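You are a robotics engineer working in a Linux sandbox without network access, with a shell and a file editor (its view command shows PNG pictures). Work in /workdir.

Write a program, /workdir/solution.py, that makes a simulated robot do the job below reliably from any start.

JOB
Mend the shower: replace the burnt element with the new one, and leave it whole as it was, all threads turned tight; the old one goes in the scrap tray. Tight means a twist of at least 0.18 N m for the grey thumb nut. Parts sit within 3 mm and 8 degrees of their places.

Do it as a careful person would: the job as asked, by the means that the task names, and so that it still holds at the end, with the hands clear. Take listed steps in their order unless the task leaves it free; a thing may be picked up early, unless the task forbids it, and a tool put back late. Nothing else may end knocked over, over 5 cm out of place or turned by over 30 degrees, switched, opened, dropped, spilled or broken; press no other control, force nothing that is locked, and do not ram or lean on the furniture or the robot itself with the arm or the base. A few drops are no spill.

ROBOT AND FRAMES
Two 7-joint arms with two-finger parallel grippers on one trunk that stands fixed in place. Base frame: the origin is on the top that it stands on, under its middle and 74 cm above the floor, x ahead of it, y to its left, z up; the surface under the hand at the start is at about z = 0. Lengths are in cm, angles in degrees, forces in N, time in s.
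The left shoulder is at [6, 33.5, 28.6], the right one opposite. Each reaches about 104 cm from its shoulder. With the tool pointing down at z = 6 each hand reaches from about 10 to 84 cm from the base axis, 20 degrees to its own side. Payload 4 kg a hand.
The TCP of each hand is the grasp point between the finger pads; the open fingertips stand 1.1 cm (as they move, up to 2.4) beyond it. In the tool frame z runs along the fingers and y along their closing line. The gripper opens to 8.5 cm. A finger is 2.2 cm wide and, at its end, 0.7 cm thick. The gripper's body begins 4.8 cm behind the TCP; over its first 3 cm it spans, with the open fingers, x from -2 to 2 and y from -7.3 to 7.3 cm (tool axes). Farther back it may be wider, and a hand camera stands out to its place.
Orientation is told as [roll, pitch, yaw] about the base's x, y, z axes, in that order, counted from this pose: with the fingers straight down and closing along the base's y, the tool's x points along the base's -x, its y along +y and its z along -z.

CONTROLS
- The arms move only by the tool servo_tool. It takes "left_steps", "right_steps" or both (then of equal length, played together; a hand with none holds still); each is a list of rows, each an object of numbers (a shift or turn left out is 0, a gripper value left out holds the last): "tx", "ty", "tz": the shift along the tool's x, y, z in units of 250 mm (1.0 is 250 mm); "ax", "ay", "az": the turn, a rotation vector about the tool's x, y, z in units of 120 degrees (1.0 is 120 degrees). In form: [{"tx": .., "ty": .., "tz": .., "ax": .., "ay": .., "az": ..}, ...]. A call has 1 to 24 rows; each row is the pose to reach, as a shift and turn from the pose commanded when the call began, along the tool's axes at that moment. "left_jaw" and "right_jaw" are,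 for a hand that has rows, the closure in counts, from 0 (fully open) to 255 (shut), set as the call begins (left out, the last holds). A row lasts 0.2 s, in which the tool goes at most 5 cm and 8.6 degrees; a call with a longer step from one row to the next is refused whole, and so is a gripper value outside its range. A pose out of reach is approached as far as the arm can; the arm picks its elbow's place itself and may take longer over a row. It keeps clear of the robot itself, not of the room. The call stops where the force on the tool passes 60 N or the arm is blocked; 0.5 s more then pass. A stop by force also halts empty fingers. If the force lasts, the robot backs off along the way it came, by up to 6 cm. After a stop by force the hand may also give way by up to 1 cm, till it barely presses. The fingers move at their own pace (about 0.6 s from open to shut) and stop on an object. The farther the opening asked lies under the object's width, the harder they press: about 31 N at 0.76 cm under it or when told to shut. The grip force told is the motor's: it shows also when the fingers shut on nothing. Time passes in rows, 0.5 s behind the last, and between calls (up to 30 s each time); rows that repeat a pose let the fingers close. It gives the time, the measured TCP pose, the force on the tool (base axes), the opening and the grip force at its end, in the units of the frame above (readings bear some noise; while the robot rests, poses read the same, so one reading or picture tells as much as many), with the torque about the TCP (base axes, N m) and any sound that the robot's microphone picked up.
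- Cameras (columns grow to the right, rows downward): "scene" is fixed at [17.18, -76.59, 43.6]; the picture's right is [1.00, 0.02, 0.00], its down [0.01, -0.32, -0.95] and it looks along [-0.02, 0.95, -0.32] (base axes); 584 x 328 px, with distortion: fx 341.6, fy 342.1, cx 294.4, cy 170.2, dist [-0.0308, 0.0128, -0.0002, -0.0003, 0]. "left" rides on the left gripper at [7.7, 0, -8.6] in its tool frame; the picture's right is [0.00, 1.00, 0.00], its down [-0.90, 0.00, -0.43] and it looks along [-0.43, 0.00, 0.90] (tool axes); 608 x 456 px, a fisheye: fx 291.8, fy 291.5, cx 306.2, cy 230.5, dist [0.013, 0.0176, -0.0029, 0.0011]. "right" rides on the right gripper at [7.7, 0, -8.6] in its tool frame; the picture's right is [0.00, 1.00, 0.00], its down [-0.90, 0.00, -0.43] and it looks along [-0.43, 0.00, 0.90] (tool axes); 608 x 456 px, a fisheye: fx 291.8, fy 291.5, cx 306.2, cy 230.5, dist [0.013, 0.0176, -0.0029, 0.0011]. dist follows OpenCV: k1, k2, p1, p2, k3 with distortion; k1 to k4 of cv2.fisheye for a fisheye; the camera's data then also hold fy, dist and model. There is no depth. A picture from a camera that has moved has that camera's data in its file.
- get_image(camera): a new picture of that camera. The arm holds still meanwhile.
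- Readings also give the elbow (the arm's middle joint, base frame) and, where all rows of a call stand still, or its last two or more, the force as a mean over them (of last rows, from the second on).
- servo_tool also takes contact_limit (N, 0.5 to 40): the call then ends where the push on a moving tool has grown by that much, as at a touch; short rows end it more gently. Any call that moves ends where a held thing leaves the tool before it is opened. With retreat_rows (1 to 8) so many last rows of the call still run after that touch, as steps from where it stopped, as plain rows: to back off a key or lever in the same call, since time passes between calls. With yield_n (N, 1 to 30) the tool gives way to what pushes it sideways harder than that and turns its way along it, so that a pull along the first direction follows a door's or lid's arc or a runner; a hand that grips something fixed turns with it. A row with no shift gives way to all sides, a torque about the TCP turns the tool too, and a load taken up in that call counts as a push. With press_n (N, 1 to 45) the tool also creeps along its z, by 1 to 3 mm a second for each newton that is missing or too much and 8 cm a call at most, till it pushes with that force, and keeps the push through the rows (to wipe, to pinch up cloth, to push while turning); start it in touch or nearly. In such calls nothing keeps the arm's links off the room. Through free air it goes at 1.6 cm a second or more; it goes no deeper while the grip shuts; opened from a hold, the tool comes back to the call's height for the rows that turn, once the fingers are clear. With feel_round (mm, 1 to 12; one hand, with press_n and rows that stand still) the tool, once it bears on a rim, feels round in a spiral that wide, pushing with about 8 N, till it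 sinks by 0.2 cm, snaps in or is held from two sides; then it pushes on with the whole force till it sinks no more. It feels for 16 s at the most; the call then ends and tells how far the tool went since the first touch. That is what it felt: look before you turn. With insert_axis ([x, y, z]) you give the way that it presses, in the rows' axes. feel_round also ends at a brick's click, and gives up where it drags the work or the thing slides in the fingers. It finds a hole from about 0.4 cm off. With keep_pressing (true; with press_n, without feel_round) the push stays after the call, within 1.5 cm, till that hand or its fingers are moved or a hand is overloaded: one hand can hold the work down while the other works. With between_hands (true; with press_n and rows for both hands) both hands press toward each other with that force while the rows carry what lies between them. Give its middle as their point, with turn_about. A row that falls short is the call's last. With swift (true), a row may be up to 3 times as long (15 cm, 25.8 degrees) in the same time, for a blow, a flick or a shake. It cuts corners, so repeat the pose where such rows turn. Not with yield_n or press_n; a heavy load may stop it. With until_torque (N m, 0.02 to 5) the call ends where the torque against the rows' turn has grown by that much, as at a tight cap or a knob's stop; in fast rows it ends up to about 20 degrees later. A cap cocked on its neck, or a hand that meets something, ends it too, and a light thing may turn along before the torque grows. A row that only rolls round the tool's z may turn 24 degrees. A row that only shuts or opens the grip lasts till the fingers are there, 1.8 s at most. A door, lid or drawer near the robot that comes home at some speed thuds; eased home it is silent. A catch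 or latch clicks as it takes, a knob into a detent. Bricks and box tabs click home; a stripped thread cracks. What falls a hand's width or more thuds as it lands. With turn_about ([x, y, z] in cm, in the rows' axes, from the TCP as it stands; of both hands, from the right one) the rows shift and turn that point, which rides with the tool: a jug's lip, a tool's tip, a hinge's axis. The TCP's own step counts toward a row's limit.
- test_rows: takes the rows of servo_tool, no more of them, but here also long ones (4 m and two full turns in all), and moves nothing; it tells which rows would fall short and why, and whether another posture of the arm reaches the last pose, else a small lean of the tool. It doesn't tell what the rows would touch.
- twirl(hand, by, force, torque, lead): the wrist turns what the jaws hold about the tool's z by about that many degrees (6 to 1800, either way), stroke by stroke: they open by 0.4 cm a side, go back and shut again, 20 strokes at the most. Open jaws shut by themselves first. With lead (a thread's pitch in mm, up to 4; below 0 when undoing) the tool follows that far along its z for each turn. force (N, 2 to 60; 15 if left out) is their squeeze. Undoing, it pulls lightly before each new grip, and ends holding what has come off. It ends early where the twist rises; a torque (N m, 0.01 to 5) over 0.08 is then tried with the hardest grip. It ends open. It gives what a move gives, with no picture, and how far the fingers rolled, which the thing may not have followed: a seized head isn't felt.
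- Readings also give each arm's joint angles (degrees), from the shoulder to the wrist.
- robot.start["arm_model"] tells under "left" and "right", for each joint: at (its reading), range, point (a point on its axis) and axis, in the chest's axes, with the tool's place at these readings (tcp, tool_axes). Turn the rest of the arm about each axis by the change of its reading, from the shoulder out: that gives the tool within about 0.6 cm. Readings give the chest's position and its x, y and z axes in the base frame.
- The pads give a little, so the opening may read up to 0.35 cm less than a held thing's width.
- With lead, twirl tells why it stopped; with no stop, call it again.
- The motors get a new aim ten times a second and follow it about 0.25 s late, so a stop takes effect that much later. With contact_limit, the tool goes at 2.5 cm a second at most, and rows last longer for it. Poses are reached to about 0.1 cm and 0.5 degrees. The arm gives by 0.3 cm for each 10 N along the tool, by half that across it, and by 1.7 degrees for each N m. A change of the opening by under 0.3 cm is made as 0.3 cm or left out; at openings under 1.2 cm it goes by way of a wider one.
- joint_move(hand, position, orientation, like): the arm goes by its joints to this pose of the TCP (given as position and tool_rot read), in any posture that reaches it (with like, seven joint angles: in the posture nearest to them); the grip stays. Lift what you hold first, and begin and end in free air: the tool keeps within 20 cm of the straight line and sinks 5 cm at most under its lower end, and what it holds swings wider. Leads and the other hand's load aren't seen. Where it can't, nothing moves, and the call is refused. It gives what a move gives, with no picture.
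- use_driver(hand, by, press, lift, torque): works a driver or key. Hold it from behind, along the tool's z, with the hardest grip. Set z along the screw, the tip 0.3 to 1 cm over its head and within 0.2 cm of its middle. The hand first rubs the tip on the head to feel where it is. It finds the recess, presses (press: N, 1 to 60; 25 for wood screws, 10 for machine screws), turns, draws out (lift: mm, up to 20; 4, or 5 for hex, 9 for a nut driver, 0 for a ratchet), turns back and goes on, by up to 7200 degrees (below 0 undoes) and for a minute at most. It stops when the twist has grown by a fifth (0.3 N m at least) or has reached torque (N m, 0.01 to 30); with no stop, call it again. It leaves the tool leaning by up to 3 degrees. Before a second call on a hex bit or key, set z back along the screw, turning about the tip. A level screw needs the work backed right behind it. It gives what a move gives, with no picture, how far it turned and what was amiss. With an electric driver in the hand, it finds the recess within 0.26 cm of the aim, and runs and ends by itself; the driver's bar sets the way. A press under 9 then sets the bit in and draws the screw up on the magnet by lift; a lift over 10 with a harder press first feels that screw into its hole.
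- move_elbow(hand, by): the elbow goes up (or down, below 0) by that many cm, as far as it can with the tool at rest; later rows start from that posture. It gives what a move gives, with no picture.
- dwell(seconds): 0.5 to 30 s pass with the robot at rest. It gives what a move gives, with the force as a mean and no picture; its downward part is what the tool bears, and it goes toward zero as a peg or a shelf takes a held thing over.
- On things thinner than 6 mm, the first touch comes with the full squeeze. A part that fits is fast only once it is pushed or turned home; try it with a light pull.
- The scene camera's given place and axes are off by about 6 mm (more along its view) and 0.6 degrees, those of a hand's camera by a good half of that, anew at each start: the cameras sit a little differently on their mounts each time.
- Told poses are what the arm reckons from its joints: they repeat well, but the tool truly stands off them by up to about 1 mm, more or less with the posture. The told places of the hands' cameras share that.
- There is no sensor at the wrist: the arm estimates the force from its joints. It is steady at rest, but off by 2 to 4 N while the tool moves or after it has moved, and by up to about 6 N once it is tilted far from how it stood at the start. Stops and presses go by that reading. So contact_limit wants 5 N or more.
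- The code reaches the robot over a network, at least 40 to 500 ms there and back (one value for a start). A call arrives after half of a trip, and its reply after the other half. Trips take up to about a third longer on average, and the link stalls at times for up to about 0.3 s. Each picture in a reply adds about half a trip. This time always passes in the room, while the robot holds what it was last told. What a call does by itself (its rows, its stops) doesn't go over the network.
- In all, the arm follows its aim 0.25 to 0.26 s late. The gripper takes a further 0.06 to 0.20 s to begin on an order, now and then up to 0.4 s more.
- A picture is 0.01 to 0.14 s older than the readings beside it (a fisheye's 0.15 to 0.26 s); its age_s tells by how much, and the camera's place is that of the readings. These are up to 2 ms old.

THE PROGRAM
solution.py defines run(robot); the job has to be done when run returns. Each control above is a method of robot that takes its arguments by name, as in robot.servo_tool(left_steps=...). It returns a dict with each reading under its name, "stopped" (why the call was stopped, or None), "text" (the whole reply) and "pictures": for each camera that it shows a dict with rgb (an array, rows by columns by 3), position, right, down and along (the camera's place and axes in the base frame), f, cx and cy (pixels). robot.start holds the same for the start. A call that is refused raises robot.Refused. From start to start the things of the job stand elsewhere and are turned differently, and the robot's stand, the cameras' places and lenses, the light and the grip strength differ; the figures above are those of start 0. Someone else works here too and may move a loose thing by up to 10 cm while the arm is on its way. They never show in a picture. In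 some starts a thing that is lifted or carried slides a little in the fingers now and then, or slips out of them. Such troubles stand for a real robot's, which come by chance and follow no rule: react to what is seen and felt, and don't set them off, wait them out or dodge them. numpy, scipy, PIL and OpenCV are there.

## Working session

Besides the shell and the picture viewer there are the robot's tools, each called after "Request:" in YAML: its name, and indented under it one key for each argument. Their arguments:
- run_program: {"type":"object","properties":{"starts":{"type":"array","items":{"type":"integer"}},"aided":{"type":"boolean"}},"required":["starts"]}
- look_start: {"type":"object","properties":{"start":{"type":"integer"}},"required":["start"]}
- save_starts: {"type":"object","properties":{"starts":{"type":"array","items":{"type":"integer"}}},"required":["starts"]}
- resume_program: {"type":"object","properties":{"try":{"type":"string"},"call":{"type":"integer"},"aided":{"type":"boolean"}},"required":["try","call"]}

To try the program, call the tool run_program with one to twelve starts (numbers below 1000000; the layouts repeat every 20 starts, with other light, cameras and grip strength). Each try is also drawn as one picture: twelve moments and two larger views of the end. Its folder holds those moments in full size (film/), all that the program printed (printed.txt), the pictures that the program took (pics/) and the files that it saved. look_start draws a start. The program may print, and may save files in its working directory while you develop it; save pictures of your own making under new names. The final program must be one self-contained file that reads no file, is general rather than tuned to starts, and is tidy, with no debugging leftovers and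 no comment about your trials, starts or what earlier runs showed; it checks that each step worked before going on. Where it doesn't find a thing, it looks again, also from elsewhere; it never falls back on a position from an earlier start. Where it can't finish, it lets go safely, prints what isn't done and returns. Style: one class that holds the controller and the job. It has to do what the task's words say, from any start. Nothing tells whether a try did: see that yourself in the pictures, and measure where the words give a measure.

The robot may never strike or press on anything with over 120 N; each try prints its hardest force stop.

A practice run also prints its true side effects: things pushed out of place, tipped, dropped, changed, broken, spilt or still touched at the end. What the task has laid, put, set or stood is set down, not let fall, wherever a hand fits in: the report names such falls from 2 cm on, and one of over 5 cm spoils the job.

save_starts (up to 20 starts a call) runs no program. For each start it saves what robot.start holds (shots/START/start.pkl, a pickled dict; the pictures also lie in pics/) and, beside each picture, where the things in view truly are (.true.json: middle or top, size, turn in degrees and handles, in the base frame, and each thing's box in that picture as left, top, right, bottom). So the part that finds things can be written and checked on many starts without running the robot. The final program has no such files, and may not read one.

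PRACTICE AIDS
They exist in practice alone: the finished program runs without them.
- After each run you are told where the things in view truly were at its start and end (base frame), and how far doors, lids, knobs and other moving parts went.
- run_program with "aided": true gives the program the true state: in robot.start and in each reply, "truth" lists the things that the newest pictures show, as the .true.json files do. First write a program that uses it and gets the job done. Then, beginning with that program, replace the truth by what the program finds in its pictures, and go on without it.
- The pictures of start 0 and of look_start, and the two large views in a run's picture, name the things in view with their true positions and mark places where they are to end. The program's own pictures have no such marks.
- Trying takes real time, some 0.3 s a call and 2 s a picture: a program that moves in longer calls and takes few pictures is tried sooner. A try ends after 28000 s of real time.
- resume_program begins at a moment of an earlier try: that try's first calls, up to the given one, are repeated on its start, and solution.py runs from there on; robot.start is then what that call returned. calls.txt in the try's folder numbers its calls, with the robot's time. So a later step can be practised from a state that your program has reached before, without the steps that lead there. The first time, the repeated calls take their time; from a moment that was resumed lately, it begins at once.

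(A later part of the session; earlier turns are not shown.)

```bash
cd /workdir; wc -l dev/main.py; sed -n 1,420p dev/main.py
```

```text
1001 dev/main.py
"""Mend the shower: take it apart, swap the burnt element for the new one and close it again.

The right arm does the work and looks through its own camera. Lengths are in cm, angles in degrees.
"""
from collections import namedtuple
from functools import partial

import cv2
import numpy as np
from scipy.ndimage import binary_opening, distance_transform_edt, map_coordinates
from scipy.optimize import least_squares
from scipy.spatial.transform import Rotation

Pose = namedtuple('Pose', 'p R')
View = namedtuple('View', 'tool rgb clear')  # clear: the pixels that the hand and its load don't cover
Load = namedtuple('Load', 'part hold lean')  # hold: the part's pose in the tool frame
Block = namedtuple('Block', 'x y yaw half_u half_v radius bottom top')  # an upright box with rounded corners

# Every part is round, with its origin in the middle of its foot. profile: (radius, height) from foot to top;
# circles: radii of the edges on its top face; width: where it is gripped; grip: the TCP's height above its foot;
# seat, touch: its foot's height when fitted, and when it meets the rod off centre.
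Part = namedtuple('Part', 'name colour profile circles width grip seat touch')
NUT = Part('thumb nut', 'grey', ((1.7, 0), (1.7, 1.5), (1.4, 1.9)), (1.415,), 3.3, 2.6, 15.6, 16.8)
ROSE = Part('rose', 'plain', ((6.3, 0), (6.0, 4.9), (1.6, 6.3)), (0.38, 1.55), 3.15, 7.45, 9.3, 12.1)
RING = Part('sealing ring', 'red', ((2.0, 0), (2.0, 1.0)), (1.12, 2.0), 4.0, 2.5, 12.8, 13.6)
CHAMBER = Part('heating chamber', 'blue', ((2.7, 0), (2.7, 5.4), (1.2, 6.2)), (0.38, 0.88), 5.35, 5.2, 7.4, 11.6)
OLD = Part('burnt element', 'dark', ((1.9, 0), (1.9, 4.4)), (0.5, 1.92), 3.75, 4.8, 7.8, 16.8)
NEW = OLD._replace(name='new element', colour='plain')

SHOWER = ((4.5, 0), (6.3, 3.5), (6.0, 9.2))  # profile of the closed shower, from SHOWER_FOOT up
SHOWER_FOOT, ROSE_FACE, ROD_TIP, PITCH_MM = 5.0, 14.2, 16.8, 1.25
JET_RINGS = np.array([2.277, 3.143, 4.008, 4.874])  # the rose's jets lie on these circles
BOARD, TRAY, TRAY_FLOOR = (15.0, 17.0, 1.5), (13.0, 10.0, 3.0), 0.4
UNKNOWN_HEIGHT = 30.0  # taken for whatever else stands on the table

UPPER_ARM, FOREARM, HAND = 42.08, 31.43, 30.95
MAST = [Block(0, 0, 0, 0, 0, 5.0, 0, 8), Block(-1.5, 0, 0, 8.8, 2.9, 0, 7.5, 10.6), Block(-3, 0, 0, 2, 0, 2.2, 0, 60)]
PLAY = 1.8  # the open fingers stand this much wider than a part
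TIP_BACK, TIP_OVER = -30, 60  # a part gripped at the one lean and set down at the other makes a quarter turn
STATIONS = (((24, -2, 0), (32, -30, 180), (28, 18, 210)), ((42, 4, 200), (42, -24, 150), (22, 30, 260)))  # x, y, yaw

UP = np.array([0.0, 0.0, 1.0])
DOWN = np.diag([-1.0, 1.0, -1.0])


def turn(axes, degrees):
    return Rotation.from_euler(axes, degrees, degrees=True).as_matrix()


def pointing(yaw, lean=0.0):
    """Axes of a tool that points down; a positive lean raises its camera."""
    return turn('yz', [lean, yaw]) @ DOWN


def compose(a, b):
    return Pose(a.p + a.R @ b.p, a.R @ b.R)


def inverse(pose):
    return Pose(-pose.R.T @ pose.p, pose.R.T)


def shifted(pose, by):
    return Pose(pose.p + by, pose.R)


def drawn_back(pose, distance):
    return shifted(pose, -distance * pose.R[:, 2])


def standing(xy, z=0.0, yaw=0.0):
    return Pose(np.array([xy[0], xy[1], z], float), turn('z', yaw))


def placed(pose, points):
    return pose.p + points @ pose.R.T


def wrap(degrees, period=360.0):
    return (degrees + period / 2) % period - period / 2


def yaw_of(R):
    return np.degrees(np.arctan2(-R[0, 1], R[1, 1]))


def bearing(vector):
    return np.degrees(np.arctan2(vector[1], vector[0]))


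def ramp(values, zero, one):
    return np.clip((values - zero) / (one - zero), 0, 1)


def circle(count):
    angles = np.arange(count) * 2 * np.pi / count
    return np.stack([np.cos(angles), np.sin(angles), np.zeros(count)], 1)


def grid(xs, ys):
    return np.stack(np.meshgrid(xs, ys, indexing='ij'), -1).reshape(-1, 2)


def patch(half, step):
    ticks = np.arange(-half, half + step / 2, step)
    return grid(ticks, ticks)


def lathe(profile):
    return np.concatenate([radius * circle(16) + z * UP for radius, z in profile])


def cuboid(size):
    return np.array([(x, y, z) for x in (-0.5, 0.5) for y in (-0.5, 0.5) for z in (0, 1)]) * size


def height(part):
    return part.profile[-1][1]


def middle(part, pose):
    return pose.p + height(part) / 2 * pose.R[:, 2]


def upright(pose):
    return pose.R[2, 2] > 0.7


def tip_reach(gap):
    """How far the fingertips stand beyond the TCP at this opening."""
    return np.sqrt(5.75 ** 2 - (gap / 2 - 0.55) ** 2) - 3.3


def fingertips(gap):
    return np.array([(x, y * gap / 2, tip_reach(gap)) for x in (1.1, -1.1) for y in (-1, 1)])


def hand_balls(gap):
    """Centres and radii of balls that cover the hand and its camera, in the tool frame."""
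    side = [(gap / 2 + 0.3, tip_reach(gap) - 0.9, 1.0), (gap / 2 + 0.7, -0.8, 1.3), (gap / 2 + 1.4, -3.2, 1.7),
            (5.2, -6.4, 2.1), (2.5, -6.6, 2.1)]
    body = [(0, -11.5, 4.0), (7.9, -9.8, 2.6), (-3.5, -11, 2.3), (0, -16, 4.6), (4.5, -17, 4.0), (0, -23, 4.8), (0, -31, 6.0)]
    balls = np.array([(0, s * y, z, r) for y, z, r in side for s in (-1, 1)] + [(x, 0, z, r) for x, z, r in body])
    return balls[:, :3], balls[:, 3]


def beside(points, blocks):
    """Level distance of each point from each block, negative within its outline."""
    x, y, yaw, half_u, half_v, radius = np.array(blocks, float).T[:6]
    along = (points[:, :1] - x + 1j * (points[:, 1:2] - y)) * np.exp(-1j * np.radians(yaw))
    return box_distance(abs(along.real) - half_u, abs(along.imag) - half_v) - radius


def box_distance(a, b):
    return np.hypot(np.maximum(a, 0), np.maximum(b, 0)) + np.minimum(np.maximum(a, b), 0)


def read(image, pixels):
    """Values of a float image at these pixels; 0.5 outside it."""
    lookup = pixels.reshape(len(pixels), -1, 2).astype(np.float32)
    values = cv2.remap(image, lookup, None, cv2.INTER_LINEAR, borderValue=(0.5, 0.5, 0.5))
    return values.reshape(*pixels.shape[:-1], *image.shape[2:])


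def colour_map(view, colour):
    """How well each pixel fits a colour, from 0 to 1, judged against the green table; 0.5 where it is hidden."""
    light = np.log(cv2.GaussianBlur(view.rgb, (0, 0), 0.8) + 8)
    tint = light[..., ::2] - light[..., 1:2]
    green = view.clear & (tint.mean(2) < -0.1) & (tint.max(2) < 0.02)
    usual = np.median(tint[green], 0)
    red, blue = np.moveaxis((tint - usual) / -usual.mean() - 1, 2, 0)  # -1 on the table, 0 on anything white
    bright = light[..., 1] - np.median(light[..., 1][green])
    table = ramp(np.maximum(red, blue), -0.15, -0.45)
    wood = ramp(np.minimum(red, -blue - 0.6), 0.2, 0.5)
    plain = (1 - table) * (1 - wood)
    maps = {'table': table, 'wood': wood, 'plain': plain, 'red': ramp(red, 2.5, 3.5),
            'blue': np.maximum(ramp(blue - red, 1.5, 2.5), ramp(red, 2.5, 3.5)),
            'grey': plain * ramp(bright, 0.35, 0.1) * ramp(np.hypot(red, blue), 2.0, 1.2),
            'dark': (1 - table) * ramp(bright, -0.1, -0.4)}
    return np.where(view.clear, maps[colour], 0.5).astype(np.float32)


def dark_dots(rgb):
    """Pixel positions of small round dark spots on a light ground."""
    grey = rgb.mean(2)
    depth = cv2.GaussianBlur(grey, (0, 0), 3.0) - cv2.GaussianBlur(grey, (0, 0), 1.2)
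    peaks = (depth == cv2.dilate(depth, np.ones((5, 5), np.uint8))) & (depth > 4) & (cv2.blur(grey, (9, 9)) > 80)
    v, u = np.array(np.nonzero(peaks[1:-1, 1:-1])) + 1
    uu = 2 * depth[v, u] - depth[v, u + 1] - depth[v, u - 1] + 1e-6
    vv = 2 * depth[v, u] - depth[v + 1, u] - depth[v - 1, u] + 1e-6
    uv = (depth[v + 1, u + 1] + depth[v - 1, u - 1] - depth[v + 1, u - 1] - depth[v - 1, u + 1]) / 4
    dots = np.stack([u + (depth[v, u + 1] - depth[v, u - 1]) / (2 * uu), v + (depth[v + 1, u] - depth[v - 1, u]) / (2 * vv)], 1)
    return dots[uu * vv - uv ** 2 > 0.2 * (uu + vv) ** 2]


class ShowerRepair:
    """The controller and the job.

    A step raises InterruptedError when its part has left the fingers, and RuntimeError when it can't go on.
    """

    def __init__(self, robot):
        self.robot = robot
        self.state = robot.start
        chest = np.array(robot.start['chest position'])
        self.shoulders = {hand: chest + [*robot.start['arm_model'][hand]['point'][0][:2], 0] for hand in ('left', 'right')}
        camera = robot.start['pictures']['right']
        self.focal, self.centre = np.array([camera['f'], camera['fy']]), np.array([camera['cx'], camera['cy']])
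        self.distortion = [*camera['dist'][::-1], 1.0]
        axes = Rotation.from_matrix(np.array([camera['right'], camera['down'], camera['along']]).T).as_matrix()
        self.mount = compose(inverse(self.tool()), Pose(np.array(camera['position']), axes))
        self.rod = self.board = self.tray = self.contacts = None
        self.open_table = None  # for each cell of the table, its distance from anything unknown
        self.stack = [OLD, CHAMBER, RING, ROSE, NUT]  # what is on the rod
        self.places = {}  # poses of the loose parts
        self.unsure = {NEW}  # loose parts that have to be looked over before they are gripped
        self.dropped = {}  # where parts left the fingers
        self.spoilt = []  # spots at which a part could not be set down
        self.load = None
        self.sounds = ''

    # The arm

    def call(self, control, **arguments):
        self.state = getattr(self.robot, control)(**arguments)
        self.sounds += str(self.state.get('heard', ''))
        stopped = self.state['stopped'] or ''
        if self.load and ('left the tool' in stopped or not self.grips(self.load.part)):
            raise InterruptedError
        return stopped

    def grips(self, part):
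        return abs(self.state['right_finger_gap'] - part.width) < 0.7

    def jaws(self, gap):
        self.call('servo_tool', right_steps=[{}], right_jaw=int(np.clip(round(255 * (1 - gap / 8.5)), 0, 255)))

    def release(self, play=PLAY):
        part, self.load = self.load.part, None
        self.jaws(part.width + play)

    def tool(self):
        return Pose(np.array(self.state['right_position']), turn('xyz', self.state['right_tool_rot']) @ DOWN)

    def posture(self, pose, hand='right'):
        """Joint angles that reach a pose with the elbow up."""
        side = 1 if hand == 'right' else -1
        wrist = pose.p - HAND * pose.R[:, 2] - self.shoulders[hand]
        elbow = np.arccos(np.clip((wrist @ wrist - UPPER_ARM ** 2 - FOREARM ** 2) / (2 * UPPER_ARM * FOREARM), -1, 1))
        lift = np.arctan2(np.hypot(*wrist[:2]), wrist[2]) - np.arctan2(FOREARM * np.sin(elbow), UPPER_ARM + FOREARM * np.cos(elbow))
        swing, lift, elbow = bearing(wrist), np.degrees(lift), np.degrees(elbow)
        rest = turn('yz', [lift + elbow, swing]).T @ pose.R @ turn('z', 180)
        twist, bend, roll = Rotation.from_matrix(rest).as_euler('ZYZ', degrees=True)
        return np.array([side * swing, lift, 0.0, elbow, -side * twist, bend, -side * roll])

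    def reaches(self, pose):
        elbow, twist, bend, roll = self.posture(pose)[3:]
        return 18 < elbow < 141 and abs(twist) < 80 and 15 < bend < 114 and abs(roll) < 150

    def rolled(self, point, roll=0.0, lean=0.0):
        """The tool at a point, with its last joint turned about this far from the middle of its range."""
        return Pose(np.array(point, float), pointing(bearing(self.shoulders['right'] - point) + roll, lean))

    def above(self, pose, z):
        """The pose at height z, drawn in toward the shoulder as far as the arm needs."""
        pose = shifted(pose, (z - pose.p[2]) * UP)
        inward = (self.shoulders['right'] - pose.p) * [1, 1, 0]
        for _ in range(30):
            if self.posture(pose)[3] < 22:
                pose = shifted(pose, inward / np.linalg.norm(inward))
        return pose

    def path(self, start, goal, step=3.5):
        """Poses along a straight line, turning the way that the wrist has room for."""
        first, last = self.posture(start), self.posture(goal)
        roll = self.state['right_joint angles'][6]
        expected = last[0] - first[0] + last[6] - roll - wrap(first[6] - roll)
        spin = expected + wrap(yaw_of(goal.R) - yaw_of(start.R) - expected)
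        lean = Rotation.from_matrix(start.R.T @ turn('z', -spin) @ goal.R).as_rotvec()
        rows = max(np.linalg.norm(goal.p - start.p) / step, (abs(spin) + np.degrees(np.linalg.norm(lean))) / 7.5, 1)
        paces = np.ones(int(np.ceil(rows)))
        if step > 1:
            paces = np.r_[0.5, paces[1:], 0.5]
        return [Pose(start.p + share * (goal.p - start.p),
                     turn('z', share * spin) @ start.R @ Rotation.from_rotvec(share * lean).as_matrix())
                for share in np.cumsum(paces) / paces.sum()]

    def follow(self, poses, **options):
        """Servo through poses; tells whether the tool was stopped on the way."""
        for chunk in np.array_split(np.arange(len(poses)), -(-len(poses) // 22)):
            rows = []
            for index in chunk:
                step = compose(inverse(self.tool()), poses[index])
                values = [*step.p / 25, *Rotation.from_matrix(step.R).as_rotvec(degrees=True) / 120]
                rows.append(dict(zip(('tx', 'ty', 'tz', 'ax', 'ay', 'az'), map(float, values))))
            if self.call('servo_tool', right_steps=rows, **options):
                return True
            if np.linalg.norm(self.tool().p - poses[chunk[-1]].p) > 1.0:
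                break
        return False

    def move(self, goal, step=3.5):
        for _ in range(3):
            if self.follow(self.path(self.tool(), goal, step)):
                raise RuntimeError('the arm was stopped: ' + self.state['stopped'])
            miss = compose(inverse(self.tool()), goal)
            if np.linalg.norm(miss.p) < 0.6 and Rotation.from_matrix(miss.R).magnitude() < 0.05:
                return
            self.call('move_elbow', hand='right', by=25)
        raise RuntimeError('the arm does not reach a pose that it needs')

    def settle(self, goal):
        for _ in range(4):
            self.move(goal, step=1.5)
            if np.linalg.norm((self.tool().p - goal.p)[:2]) < 0.04:
                return

    def lower(self, depth, force, step=0.3):
        """Go down by depth at most; tells whether the tool met something with this force."""
        return self.follow(self.path(self.tool(), shifted(self.tool(), -depth * UP), step), contact_limit=force)

    def rise(self, z):
        if self.tool().p[2] < z - 0.3:
            self.move(self.above(self.tool(), z))

    def swing(self, hand, goal):
        self.call('joint_move', hand=hand, position=goal.p.tolist(), like=self.posture(goal, hand).tolist(),
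                  orientation=Rotation.from_matrix(goal.R @ DOWN).as_euler('xyz', degrees=True).tolist())

    # The room

    def supports(self):
        """Level surfaces above the table on which a part can lie."""
        blocks = [Block(*self.board.p[:2], yaw_of(self.board.R), BOARD[0] / 2, BOARD[1] / 2, 0, 0, BOARD[2]),
                  Block(*self.tray.p[:2], yaw_of(self.tray.R), TRAY[0] / 2, TRAY[1] / 2, 0, 0, TRAY_FLOOR)]
        return blocks + [Block(*self.rod, 0, 0, 0, 6.3, 0, ROSE_FACE if ROSE in self.stack else ROSE.seat)]

    def ground(self, spots):
        blocks = self.supports()
        return ((beside(spots, blocks) < 0) * [block.top for block in blocks]).max(1)

    def obstacles(self, but=None):
        blocks = MAST + self.supports() + [Block(*shoulder[:2], 0, 0, 0, 6.0, 0, 45) for shoulder in self.shoulders.values()]
        blocks += [Block(*self.rod, 0, 0, 0, 0.8, 0, ROD_TIP), Block(*self.rod, yaw_of(self.board.R), 9, 1.2, 0, 0, 8)]
        blocks += [Block(*self.rod, 0, 0, 0, min(part.width / 2, 2.7), 0, part.seat + height(part)) for part in self.stack]
        for u, v in ((1, 0), (-1, 0), (0, 1), (0, -1)):
            wall = placed(self.tray, np.array([u, v, 0]) * TRAY / 2)
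            blocks.append(Block(*wall[:2], yaw_of(self.tray.R), abs(v) * TRAY[0] / 2, abs(u) * TRAY[1] / 2, 0.15, 0, TRAY[2]))
        for part, pose in self.places.items():
            if part is not but:
                centre, points = middle(part, pose), placed(pose, lathe(part.profile))
                blocks.append(Block(*centre[:2], 0, 0, 0, np.hypot(*(points - centre).T[:2]).max(), 0, points[:, 2].max()))
        return np.array(blocks, float)

    def beside_unknown(self, points):
        return map_coordinates(self.open_table, (points[:, :2] + [0, 70]).T, order=1, mode='nearest')

    def distance(self, points, blocks):
        """Distance of each point from the nearest block or unknown thing."""
        z = points[:, 2:]
        known = box_distance(beside(points, blocks), np.maximum(z - blocks[:, 7], blocks[:, 6] - z)).min(1)
        return np.minimum(known, box_distance(self.beside_unknown(points), z[:, 0] - UNKNOWN_HEIGHT))

    def clearance(self, poses, gap, blocks):
        centres, radii = hand_balls(gap)
        return min((self.distance(placed(pose, centres), blocks) - radii).min() for pose in poses)

    def choose(self, options, gap, but=None):
        """Of options (cost, pose, ...), the best by its cost and by the room that the hand has on its way in."""
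        blocks, best, least = self.obstacles(but), None, np.inf
        for option in sorted(options, key=lambda option: option[0]):
            way = [drawn_back(option[1], distance) for distance in (0, 4, 8, 12)]
            if option[0] < least and all(map(self.reaches, way)):
                room = self.clearance(way, gap, blocks)
                cost = option[0] + abs(self.posture(way[0])[6]) / 200 + max(3 - room, 0) + 2 * max(1 - room, 0)
                if cost < least:
                    best, least = option, cost
        if best is None:
            raise RuntimeError('a place is out of reach')
        return best

    def travel(self, goal):
        """Go to a pose by way of the lowest height at which hand and load pass everything."""
        start, blocks, gap = self.tool(), self.obstacles(), self.state['right_finger_gap']
        wanted = min(2.0, self.clearance([self.above(pose, 40) for pose in (start, goal)], gap, blocks))
        for z in np.arange(min(start.p[2], goal.p[2]), 40):
            way = [self.above(pose, max(z, pose.p[2])) for pose in (start, goal)]
            poses = way[:1] + self.path(*way, step=2.0)
            room = self.clearance(poses, gap, blocks[blocks[:, 7] < 40])
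            if self.load:
                shape = placed(self.load.hold, lathe(self.load.part.profile))
                room = min(room, self.distance(np.concatenate([placed(pose, shape) for pose in poses]), blocks).min())
            if room >= wanted:
                break
        self.rise(z)
        if z > goal.p[2] + 0.3:
            self.move(way[1])
        self.move(goal)

    # The camera

    def look(self):
        self.call('dwell', seconds=0.5)
        rgb = self.robot.get_image(camera='right')['pictures']['right']['rgb'].astype(np.float32)
        view = View(self.tool(), rgb, np.zeros(rgb.shape[:2], bool))
        tips = self.project(view, placed(view.tool, fingertips(self.state['right_finger_gap'])))
        v, u = np.indices(view.clear.shape)
        between_fingers = (u > tips[2, 0] + 3) & (u < tips[3, 0] - 3) & (v < self.centre[1] + 0.5 * self.focal[1])
        in_lens = np.hypot(u - self.centre[0], v - self.centre[1]) < 1.14 * self.focal[0]
        clear = (in_lens & (between_fingers | (v < tips[0, 1] - 4))).astype(np.uint8)
        if self.load:
            outline = self.project(view, placed(self.held(), lathe(self.load.part.profile)))
            cv2.fillConvexPoly(clear, cv2.convexHull(outline.astype(np.int32)), 0)
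        return view._replace(clear=clear > 0)

    def project(self, view, points):
        camera = compose(view.tool, self.mount)
        seen = (points - camera.p) @ camera.R
        off_axis = np.hypot(seen[..., 0], seen[..., 1]) + 1e-9
        angle = np.arctan2(off_axis, seen[..., 2])
```

```bash
cd /workdir; sed -n 420,860p dev/main.py
```

```text
        angle = np.arctan2(off_axis, seen[..., 2])
        return seen[..., :2] * (angle * np.polyval(self.distortion, angle ** 2) / off_axis)[..., None] * self.focal + self.centre

    def on_level(self, camera, pixels, z):
        """Where the rays through these pixels meet the level z."""
        flat = (pixels - self.centre) / self.focal
        bent, angles = np.hypot(*flat.T) + 1e-9, np.linspace(0, 1.5, 300)
        angle = np.interp(bent, angles * np.polyval(self.distortion, angles ** 2), angles)
        rays = np.column_stack([flat * (np.sin(angle) / bent)[:, None], np.cos(angle)]) @ camera.R.T
        return camera.p[:2] + rays[:, :2] * (z - camera.p[2]) / rays[:, 2:]

    def outline_score(self, view, colours, bodies, margin):
        """For each convex body, how much better the colour fits just inside its outline than just outside."""
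        ways = circle(24)[:, :2]
        corners = self.project(view, bodies)
        centres = corners.mean(1, keepdims=True)
        extent = ((corners - centres) @ ways.T).max(1)
        reach = (extent[:, None] / np.maximum(ways @ ways.T, 1e-3)).min(2)
        rings = np.array([0.65, 1 - margin, 1 + margin, 1.25])
        values = read(colours, centres[:, None] + (rings[:, None] * reach[:, None])[..., None] * ways)
        return values.mean(2) @ [0.5, 0.5, -0.5, -0.5]

    def search(self, views, colour, shape, spots, level, axes=(np.eye(3),)):
        """The score and pose of a shape that rests at one of the spots, turned as one of the axes, or nearly so.

        level gives the height of the ground at spots. The two views that show the shape best count.
        """
        maps = [colour_map(view, colour) for view in views]
        size = np.ptp(shape[:, 0])
        for margin, step, angle in ((0.15, size / 12, 5.0), (0.08, size / 40, 2.0), (0.05, 0, 0)):
            found = []
            for R in axes:
                body = shape @ R.T
                origins = np.column_stack([spots, level(spots)]) - [*body.mean(0)[:2], body[:, 2].min()]
                scores = [self.outline_score(view, colours, origins[:, None] + body, margin) for view, colours in zip(views, maps)]
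                scores = np.sort(scores, 0)[-2:].mean(0)
                found.append((scores.max(), spots[scores.argmax()], Pose(origins[scores.argmax()], R)))
            score, spot, pose = max(found, key=lambda entry: entry[0])
            spots = spot + step * patch(3, 1)
            axes = [turn('z', k * angle) @ pose.R for k in (range(-2, 3) if len(axes) > 1 else [0])]
        return score, pose

    def free_spots(self, part, centre=None, reach=None):
        """Spots at which a part could be lying: on the whole table, or within reach of a centre."""
        step = part.profile[0][0] / 2
        spots = grid(np.arange(-6, 68, step), np.arange(-62, 62, step)) if centre is None else centre[:2] + patch(reach, step)
        points = np.column_stack([spots, self.ground(spots) + 1])
        blocks = self.obstacles(part)
        taken = (beside(points, blocks) < 0.3) & (blocks[:, 6] < points[:, 2:]) & (blocks[:, 7] > points[:, 2:])
        return spots[~taken.any(1)]

    def on_face(self, view, part, pose, points):
        """Colours at points that are given from the middle of a part's top face."""
        return read(np.sqrt(view.rgb), self.project(view, placed(pose, points + height(part) * UP)))

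    def face_scores(self, view, part, pose, shifts, width):
        """For each shift of a part, how sharply the edges of its top face show where they should."""
        edges = np.array([[(radius + side * width) * circle(48) for radius in part.circles] for side in (-1, 1)])
        colours = self.on_face(view, part, pose, (shifts @ pose.R)[:, None, None, None] + edges)
        return np.sqrt(np.linalg.norm(colours[:, 0] - colours[:, 1], axis=-1)).mean((1, 2))

    def fit_face(self, view, part, pose, plane=np.eye(3)[:2], reach=0.7):
        """The score and pose of a part, shifted within a plane to where its top face is seen."""
        for half, step, width in ((reach, 0.07, 0.08), (0.08, 0.016, 0.05)):
            shifts = patch(half, step) @ plane
            scores = self.face_scores(view, part, pose, shifts, width)
            pose = shifted(pose, shifts[scores.argmax()])
        return scores.max(), pose

    def shows_hole(self, view, part, pose):
        inner, outer = self.on_face(view, part, pose, np.array([0.17 * circle(12), 0.68 * circle(12)])).mean(2)
        return np.percentile(inner, 70) < 0.8 * np.percentile(outer, 20)

    def tabs(self, view, part, pose):
        """How plainly an element's three tabs show, from 0 to 1, and its pose turned to point at one of them."""
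        ways = circle(90)
        colours = self.on_face(view, part, pose, np.array([radius * ways for radius in (1.15, 1.3, 1.45)])).mean(0)
        odd = np.linalg.norm(colours - np.median(colours, 0), axis=1)
        beat = odd @ (ways[:, 0] + 1j * ways[:, 1]) ** 3 / (odd.sum() + 8)
        return abs(beat), Pose(pose.p, pose.R @ turn('z', np.degrees(np.angle(beat)) / 3))

    def sight(self, view, part, pose):
        """The part's exact pose, if the view shows it close to this one."""
        if upright(pose) and part is not OLD:
            score, pose = self.fit_face(view, part, pose)
            hole = self.shows_hole(view, part, pose)
            return pose if score > 0.95 and (part is RING or hole != (part is NUT)) else None
        centre = middle(part, pose)
        score, pose = self.search([view], part.colour, lathe(part.profile), centre[:2] + patch(0.6, 0.3), self.ground, [pose.R])
        return pose if score > 0.4 else None

    # Finding things

    def scan(self, stations):
        self.rise(38)
        views = []
        for x, y, yaw in stations:
            self.move(self.above(Pose(np.array([x, y, 0.0]), pointing(yaw)), 39))
            views.append(self.look())
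        return views

    def survey(self):
        self.swing('left', Pose(self.shoulders['left'] + [11, 29, 11], pointing(180)))
        self.rise(38)
        self.swing('right', Pose(np.array([*STATIONS[0][0][:2], 39.0]), pointing(STATIONS[0][0][2])))
        views = []
        for stations in STATIONS:
            views += self.scan(stations)
            close = self.find_shower(views)
            if close and self.find_loose_things(views + close):
                return self.map_table(views + close)
        raise RuntimeError('the shower, the tray or the new element is not to be seen')

    def find_shower(self, views):
        """Find the shower and look at it from all round; gives those views if they bear it out."""
        spots = grid(np.arange(8, 56, 1.5), np.arange(-40, 40, 1.5))
        score, shower = self.search(views, 'plain', lathe(SHOWER), spots, lambda at: np.full(len(at), SHOWER_FOOT))
        if score < 0.4:
            return None
        face, close = np.array([*shower.p[:2], ROSE_FACE]), []
        for roll, lean, *offset in ((120, 0, 5, 0, 13), (60, 0, 4, 5, 12), (0, 0, 7, 0, 13), (-60, 0, 4, -5, 12),
                                    (-120, 0, 3, 0, 9), (-60, -15, 2, 0, 11), (0, 12, 5, 0, 13), (0, 0, 0, 0, 7)):
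            pose = self.rolled(face, roll, lean)
            pose = shifted(pose, -pose.R @ offset)
            if not close:
                self.move(self.above(pose, 38))
            self.move(pose)
            close.append(self.look())
        return close if self.calibrate(close, face[:2]) else None

    def calibrate(self, views, guess):
        """Fit the camera's mount and the rod's place to the circles of jets on the rose."""
        sightings = []
        for view in views:
            pixels = dark_dots(view.rgb)
            points = self.on_level(compose(view.tool, self.mount), pixels, ROSE_FACE)
            near = np.linalg.norm(points - guess, axis=1) < 7
            misses = abs(np.linalg.norm(points[near] - guess - patch(2, 0.05)[:, None], axis=2)[..., None] - JET_RINGS)
            misses = misses[np.exp(-(misses.min(2) / 0.08) ** 2).sum(1).argmax()]
            jets = misses.min(1) < 0.17
            if jets.sum() > 30:
                sightings.append((view.tool, pixels[near][jets], JET_RINGS[misses.argmin(1)[jets]]))
        if len(sightings) < 5:
            return False

        def mount(x):
            return compose(self.mount, Pose(x[2:5], Rotation.from_rotvec(x[5:], degrees=True).as_matrix()))

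        def errors(x):
            return np.concatenate([np.linalg.norm(self.on_level(compose(tool, mount(x)), pixels, ROSE_FACE) - x[:2], axis=1) - radii
                                   for tool, pixels, radii in sightings] + [0.05 * x[2:]])

        fit = least_squares(errors, np.r_[guess, np.zeros(6)], loss='soft_l1', f_scale=0.04)
        if np.median(abs(fit.fun)) > 0.05:
            return False
        self.rod, self.mount = fit.x[:2], mount(fit.x)
        return True

    def find_loose_things(self, views):
        """Find the shower's board, the tray and the new element."""
        turns = [turn('z', yaw) for yaw in range(0, 180, 15)]
        _, board = self.search(views, 'wood', cuboid(BOARD), self.rod[None], lambda at: np.zeros(len(at)), turns)
        self.board = standing(self.rod, 0, yaw_of(board.R))
        if not self.find_tray(views, grid(np.arange(0, 62, 2.0), np.arange(-56, 56, 2.0))):
            return False
        score, self.places[NEW] = self.search(views, NEW.colour, lathe(NEW.profile), self.free_spots(NEW), self.ground)
        return score > 0.45

    def find_tray(self, views, spots):
        spots = spots[np.linalg.norm(spots - self.rod, axis=1) > 12]
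        turns = [turn('z', yaw) for yaw in range(0, 180, 15)]
        score, tray = self.search(views, 'plain', cuboid(TRAY), spots, lambda at: np.zeros(len(at)), turns)
        if score > 0.5:
            self.tray = tray
        return score > 0.5

    def map_table(self, views):
        """Whatever no view shows as bare table, and no known thing explains, counts as a tall obstacle."""
        cells = np.column_stack([grid(np.arange(80.0), np.arange(-70.0, 70)), np.zeros(80 * 140)])
        bare = np.max([read(colour_map(view, 'table'), self.project(view, cells)) for view in views], 0) > 0.6
        known = beside(cells, self.obstacles()).min(1) < 2.5
        unknown = binary_opening((~bare & ~known & (cells[:, 0] > 8)).reshape(80, 140), np.ones((3, 3)))
        self.open_table = distance_transform_edt(~unknown) - distance_transform_edt(unknown) - 0.5

    def look_round(self, point):
        """Views of a point from three sides."""
        views = []
        for side in (-80, 0, 80):
            options = [((rise - 14) / 8 + abs(roll - side) / 20, self.rolled(point + rise * UP, roll))
                       for rise in (14, 19, 24, 30) for roll in range(side - 60, side + 61, 20)]
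            options += [(cost + 1, shifted(pose, -6 * pose.R[:, 0])) for cost, pose in options]
            options += [(cost + 2, self.rolled(pose.p, side, 20)) for cost, pose in options]
            self.travel(self.choose(options, self.state['right_finger_gap'])[1])
            views.append(self.look())
        return views

    def seek(self, part):
        """Find out where a loose part is and which way up: first round its last place, then all over the table."""
        last = self.places.pop(part)
        shape, centre = lathe(part.profile), middle(part, last)
        for stations in (None, *STATIONS):
            views = self.scan(stations) if stations else self.look_round(centre)
            spots = self.free_spots(part) if stations else self.free_spots(part, centre, 16)
            score, pose = self.search(views, part.colour, shape, spots, self.ground, [turn('z', yaw_of(last.R))])
            if score > 0.35:
                if stations or np.linalg.norm((pose.p - centre)[:2]) > 3:
                    views = self.look_round(middle(part, pose))
                pose = self.which_way_up(views, part, pose, last)
                if pose:
                    self.places[part] = pose
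                    self.unsure.discard(part)
                    return
        raise RuntimeError('the %s is nowhere to be seen' % part.name)

    def which_way_up(self, views, part, rough, last):
        """The pose of a part that stands, stands on its head or lies near the rough pose; None if none fits."""
        shape, spots = lathe(part.profile), rough.p[:2] + patch(2.0, 0.5)
        on_end, pose = self.search(views, part.colour, shape, spots, self.ground, [rough.R])
        on_side, lying = self.search(views, part.colour, shape, spots, self.ground,
                                     [turn('yz', [90, yaw]) for yaw in range(0, 360, 20)])
        faces = [(view, self.fit_face(view, part, pose, reach=1.0)[1]) for view in views]
        holed = [(view, face) for view, face in faces if self.shows_hole(view, part, face)]
        inverted = compose(pose, Pose(height(part) * UP, turn('x', 180)))
        if part is NUT and on_end > max(on_side - 0.05, 0.45):
            return inverted if sum(self.shows_hole(view, part, pose) for view in views) > 1 else pose
        if part is NEW and len(holed) > 1:
            plainness, face = max((self.tabs(view, part, face) for view, face in holed), key=lambda seen: seen[0])
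            return face if plainness > 0.4 else inverted
        if part in (ROSE, CHAMBER) and len(holed) > 1:
            return holed[0][1]
        if part in (RING, OLD) and on_end > max(on_side, 0.45):
            return pose
        if part is ROSE or on_side < 0.45:
            return None
        if part is not CHAMBER and lying.R[:, 2] @ last.R[:, 2] < 0:  # both ends look alike from above
            return compose(lying, Pose(height(part) * UP, turn('y', 180)))
        return lying

    def standing_proud(self, part):
        """How far a part on the rod stands above its seat; None if it isn't there."""
        self.travel(self.rolled([*self.rod, 22.5]))
        lifts = np.arange(-0.4, 1.3, 0.04)
        scores = self.face_scores(self.look(), part, standing(self.rod, part.seat), lifts[:, None] * UP, 0.09)
        return lifts[scores.argmax()] if scores.max() > 1.0 else None

    # Handling

    def held(self):
        return compose(self.tool(), self.load.hold)

    def take_hold(self, part, pose, lean=0.0):
        self.load = Load(part, compose(inverse(self.tool()), pose), lean)

    def check_hold(self):
        """Look how the held part lies in the fingers: it may have slid across them or along them."""
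        view, pose = self.look(), self.held()
        if upright(pose):
            x, y, z = self.tool().R.T
            planes = np.array([[np.cross(y, UP), y], [z, y]])
            score, pose = max((self.fit_face(view, self.load.part, pose, plane, 1.0) for plane in planes), key=lambda fit: fit[0])
            if score > 0.95:
                self.take_hold(self.load.part, pose, self.load.lean)
        return view

    def grip_options(self, part, pose):
        """Ways to grip a loose part, as (cost, tool pose, lean); those that set it right cost least."""
        floor = placed(pose, lathe(part.profile))[:, 2].min()
        axis = bearing(pose.R[:, 2])
        if upright(pose):
            ways = [(abs(lean) / 8 + (lean < 0) + 4 * (part is NUT and lean != 0), yaw, lean)
                    for yaw in range(0, 360, 15) for lean in (0, -6, 6, -12, 12, -20, 20, -28, 28)]
        else:
            yaws = (axis, axis + 180) if abs(pose.R[2, 2]) < 0.7 else range(0, 360, 15)
            ways = [(4 * (part is not OLD) + abs(lean) / 8, yaw, lean) for yaw in yaws for lean in (0, -12, 12, 24)]
            ways += [(0, yaw, TIP_BACK) for yaw in yaws if part is not OLD and (pointing(yaw) @ [1, 0, 0]) @ pose.R[:, 2] > -0.7]
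        target = pose.p + (part.grip - 1.2) * UP if upright(pose) else middle(part, pose)
        options = []
        for cost, yaw, lean in ways:
            grip = drawn_back(Pose(target, pointing(yaw, lean)), 1.2 if upright(pose) else 0.4)
            too_low = floor + 0.25 - placed(grip, fingertips(part.width))[:, 2].min()
            options.append((cost, drawn_back(grip, max(too_low, 0) / np.cos(np.radians(lean))), lean))
        return options

    def pick(self, part):
        """Grip a loose part and lift it; False if it isn't as it was seen last."""
        pose, blocks, options = self.places[part], self.obstacles(part), []
        top = middle(part, pose) + height(part) / 2 * UP
        for cost, grip, lean in self.grip_options(part, pose):
            camera = compose(drawn_back(grip, 4), self.mount).p
            hidden = self.distance(top + np.linspace(0.2, 0.8, 7)[:, None] * (camera - top), blocks).min() < 0.8
            options.append((cost + 3 * hidden, grip, lean))
        _, grip, lean = self.choose(options, part.width + PLAY, part)
        self.jaws(part.width + PLAY)
        self.travel(drawn_back(grip, 12))
        for distance, limit in ((12, 1.0), (4, 0.4)):
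            self.move(drawn_back(grip, distance))
            seen = self.sight(self.look(), part, pose)
            if not seen or np.linalg.norm(seen.p - pose.p) > limit:
                self.move(drawn_back(grip, 12))
                return False
            grip, pose = shifted(grip, seen.p - pose.p), seen
            self.places[part] = pose
        self.move(drawn_back(grip, 3.5))
        if not self.follow(self.path(self.tool(), grip, 0.5), contact_limit=9):
            self.jaws(0)
            if self.grips(part):
                view = self.look()
                seen = self.sight(view, part, pose) if upright(pose) else None
                self.take_hold(part, seen or pose, lean)
                if seen and part is NEW:
                    self.find_tabs(view)
                del self.places[part]
                self.move(drawn_back(self.tool(), 3))
                return True
            self.jaws(part.width + PLAY)
        self.move(drawn_back(grip, 12))
        return False

    def find_tabs(self, view):
        plainness, pose = self.tabs(view, self.load.part, self.held())
        if plainness > 0.4:
            self.take_hold(self.load.part, pose, self.load.lean)

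    def fetch(self, part):
        """Take up a loose part, the right way up; one that has fallen over is set on its foot first."""
        for _ in range(12):
            if part in self.unsure:
                self.seek(part)
            if not self.pick(part):
                self.unsure.add(part)
            elif part is OLD or upright(self.held()) and (part is not NUT or self.load.lean == 0):
                return
            else:
                self.park(part)
        raise RuntimeError('the %s cannot be taken up' % part.name)

    def set_down(self, spots, leans, play):
        """Set the load down at one of the spots (cost, xy) and let go; False if the way down is not free."""
        part, hold, _ = self.load
        shape = np.concatenate([placed(hold, lathe(part.profile)), fingertips(part.width)])
        options = []
        for yaw, lean in grid(np.arange(0, 360, 15), leans):
            R = pointing(yaw, lean)
            offset = [*(R @ middle(part, hold))[:2], (shape @ R.T)[:, 2].min()]
            for cost, spot in spots:
                goal = Pose(np.array([*spot, self.ground(spot[None])[0]]) - offset, R)
                after = compose(goal, hold)
                stuck = not upright(after) and not any(self.reaches(grip) and extra == 0 for extra, grip, _ in self.grip_options(part, after))
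                options.append((cost + abs(lean - leans[0]) / 8 + 6 * stuck, goal))
        goal = self.choose(options, part.width + play)[1]
        self.travel(shifted(goal, 4 * UP))
        self.check_hold()
        slid = self.tool().R @ (self.load.hold.p - hold.p)
        self.move(shifted(goal, 1.2 * UP - slid))
        self.lower(2.2, 6)
        pose = self.held()
        if self.tool().p[2] + slid[2] - goal.p[2] > 0.7:
            self.spoilt.append(pose.p[:2])
            self.move(shifted(goal, 6 * UP))
            return False
        self.release(play)
        self.places[part] = shifted(pose, (self.ground(pose.p[None])[0] - placed(pose, lathe(part.profile))[:, 2].min()) * UP)
        self.move(drawn_back(self.tool(), 10))
        return True

    def parking_spot(self, part):
        """A spot in easy reach, with room all round and no tall thing on the way from the shower."""
        spots = grid(np.arange(9, 58, 1.5), np.arange(-50, 50, 1.5))
        blocks = self.obstacles()
        gaps = beside(spots, blocks)
        tall = np.minimum(gaps[:, blocks[:, 7] > 10].min(1), self.beside_unknown(spots))
        room = np.minimum(gaps.min(1), tall) - max(part.profile[0][0], 4)
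        way = np.min([self.beside_unknown(self.rod + share * (spots - self.rod)) for share in (0.25, 0.5, 0.75)], 0)
        reach = np.linalg.norm(spots - self.shoulders['right'][:2], axis=1)
        score = np.minimum(room, 6) + np.minimum(tall, 14) / 2 + np.minimum(way, 10) / 2 - np.linalg.norm(spots - self.rod, axis=1) / 20
        usable = (room > 0.5) & (reach > 33) & (reach < 64)
        for spot in self.spoilt:
            usable &= np.linalg.norm(spots - spot, axis=1) > 6
        if not usable.any():
            raise RuntimeError('there is no room on the table for the ' + part.name)
        return spots[usable][score[usable].argmax()]

    def park(self, part):
        """Set the held part on the table; one that was gripped to be turned gets its quarter turn."""
        lean = TIP_OVER if self.load.lean == TIP_BACK else self.load.lean
        if not any(self.set_down([(0, self.parking_spot(part))], [lean], PLAY) for _ in range(3)):
            raise RuntimeError('the %s cannot be set down' % part.name)
        seen = self.sight(self.look(), part, self.places[part]) if lean != TIP_OVER else None
        if seen:
            self.places[part] = seen
        else:
            self.seek(part)
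        return True

    def scrap(self, part):
        """Set the burnt element in the tray, and see that it is there."""
        for _ in range(3):
            before = self.tray.p
            if not self.find_tray(self.look_round(before + 4 * UP), before[:2] + patch(14, 2)):
                self.find_tray(self.scan(STATIONS[0]), grid(np.arange(0, 62, 2.0), np.arange(-56, 56, 2.0)))
            elif np.linalg.norm(self.tray.p - before) < 1.5:
                break
        spots = [(np.hypot(*offset) / 10, placed(self.tray, np.r_[offset, 0])[:2]) for offset in grid((0, -3, 3), (0, -1.5, 1.5))]
        leans = self.load.lean + np.array([0, -8, 8, -16, 16, -24, 24])
        if not self.set_down(spots, leans, 1.0):
            raise RuntimeError('something is in the way in the tray')
        self.seek(part)
        return self.in_tray(part)

    def in_tray(self, part):
        return (abs(placed(inverse(self.tray), middle(part, self.places[part]))[:2]) < np.array(TRAY[:2]) / 2).all()

    # Work on the rod

    def take_off(self, part):
        """Grip a part on the rod, unscrewing it if it is the nut, and lift it clear."""
        pose = standing(self.rod, part.seat)
        grip = self.rolled(pose.p + part.grip * UP, -90 if part is NUT else 0)
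        self.jaws(part.width + PLAY)
        self.travel(self.above(grip, max(grip.p[2] + 2.5, 21)))
        self.settle(shifted(grip, 2.5 * UP))
        if self.follow(self.path(self.tool(), grip, 0.5), contact_limit=9):
            raise RuntimeError('something is in the way of the ' + part.name)
        if part is NUT:
            self.unscrew(grip)
            pose = shifted(pose, (self.tool().p[2] - grip.p[2]) * UP)
        else:
            self.jaws(0)
        self.stack.remove(part)
        if part is CHAMBER and RING in self.stack:  # it rides on the chamber
            self.stack.remove(RING)
        if not self.grips(part):
            raise InterruptedError
        self.take_hold(part, pose)
        if part in (OLD, NEW):
            self.find_tabs(self.look())
            if self.contacts is None:
                self.contacts = yaw_of(self.held().R)
        lift = ROD_TIP + 2.0 - pose.p[2]
        self.move(Pose(self.tool().p + UP, turn('z', -15 * (part is NUT)) @ self.tool().R), step=0.4)
        self.move(Pose(self.tool().p + (lift - 1) * UP, turn('z', -75 * (part is NUT)) @ self.tool().R), step=1.5)
```

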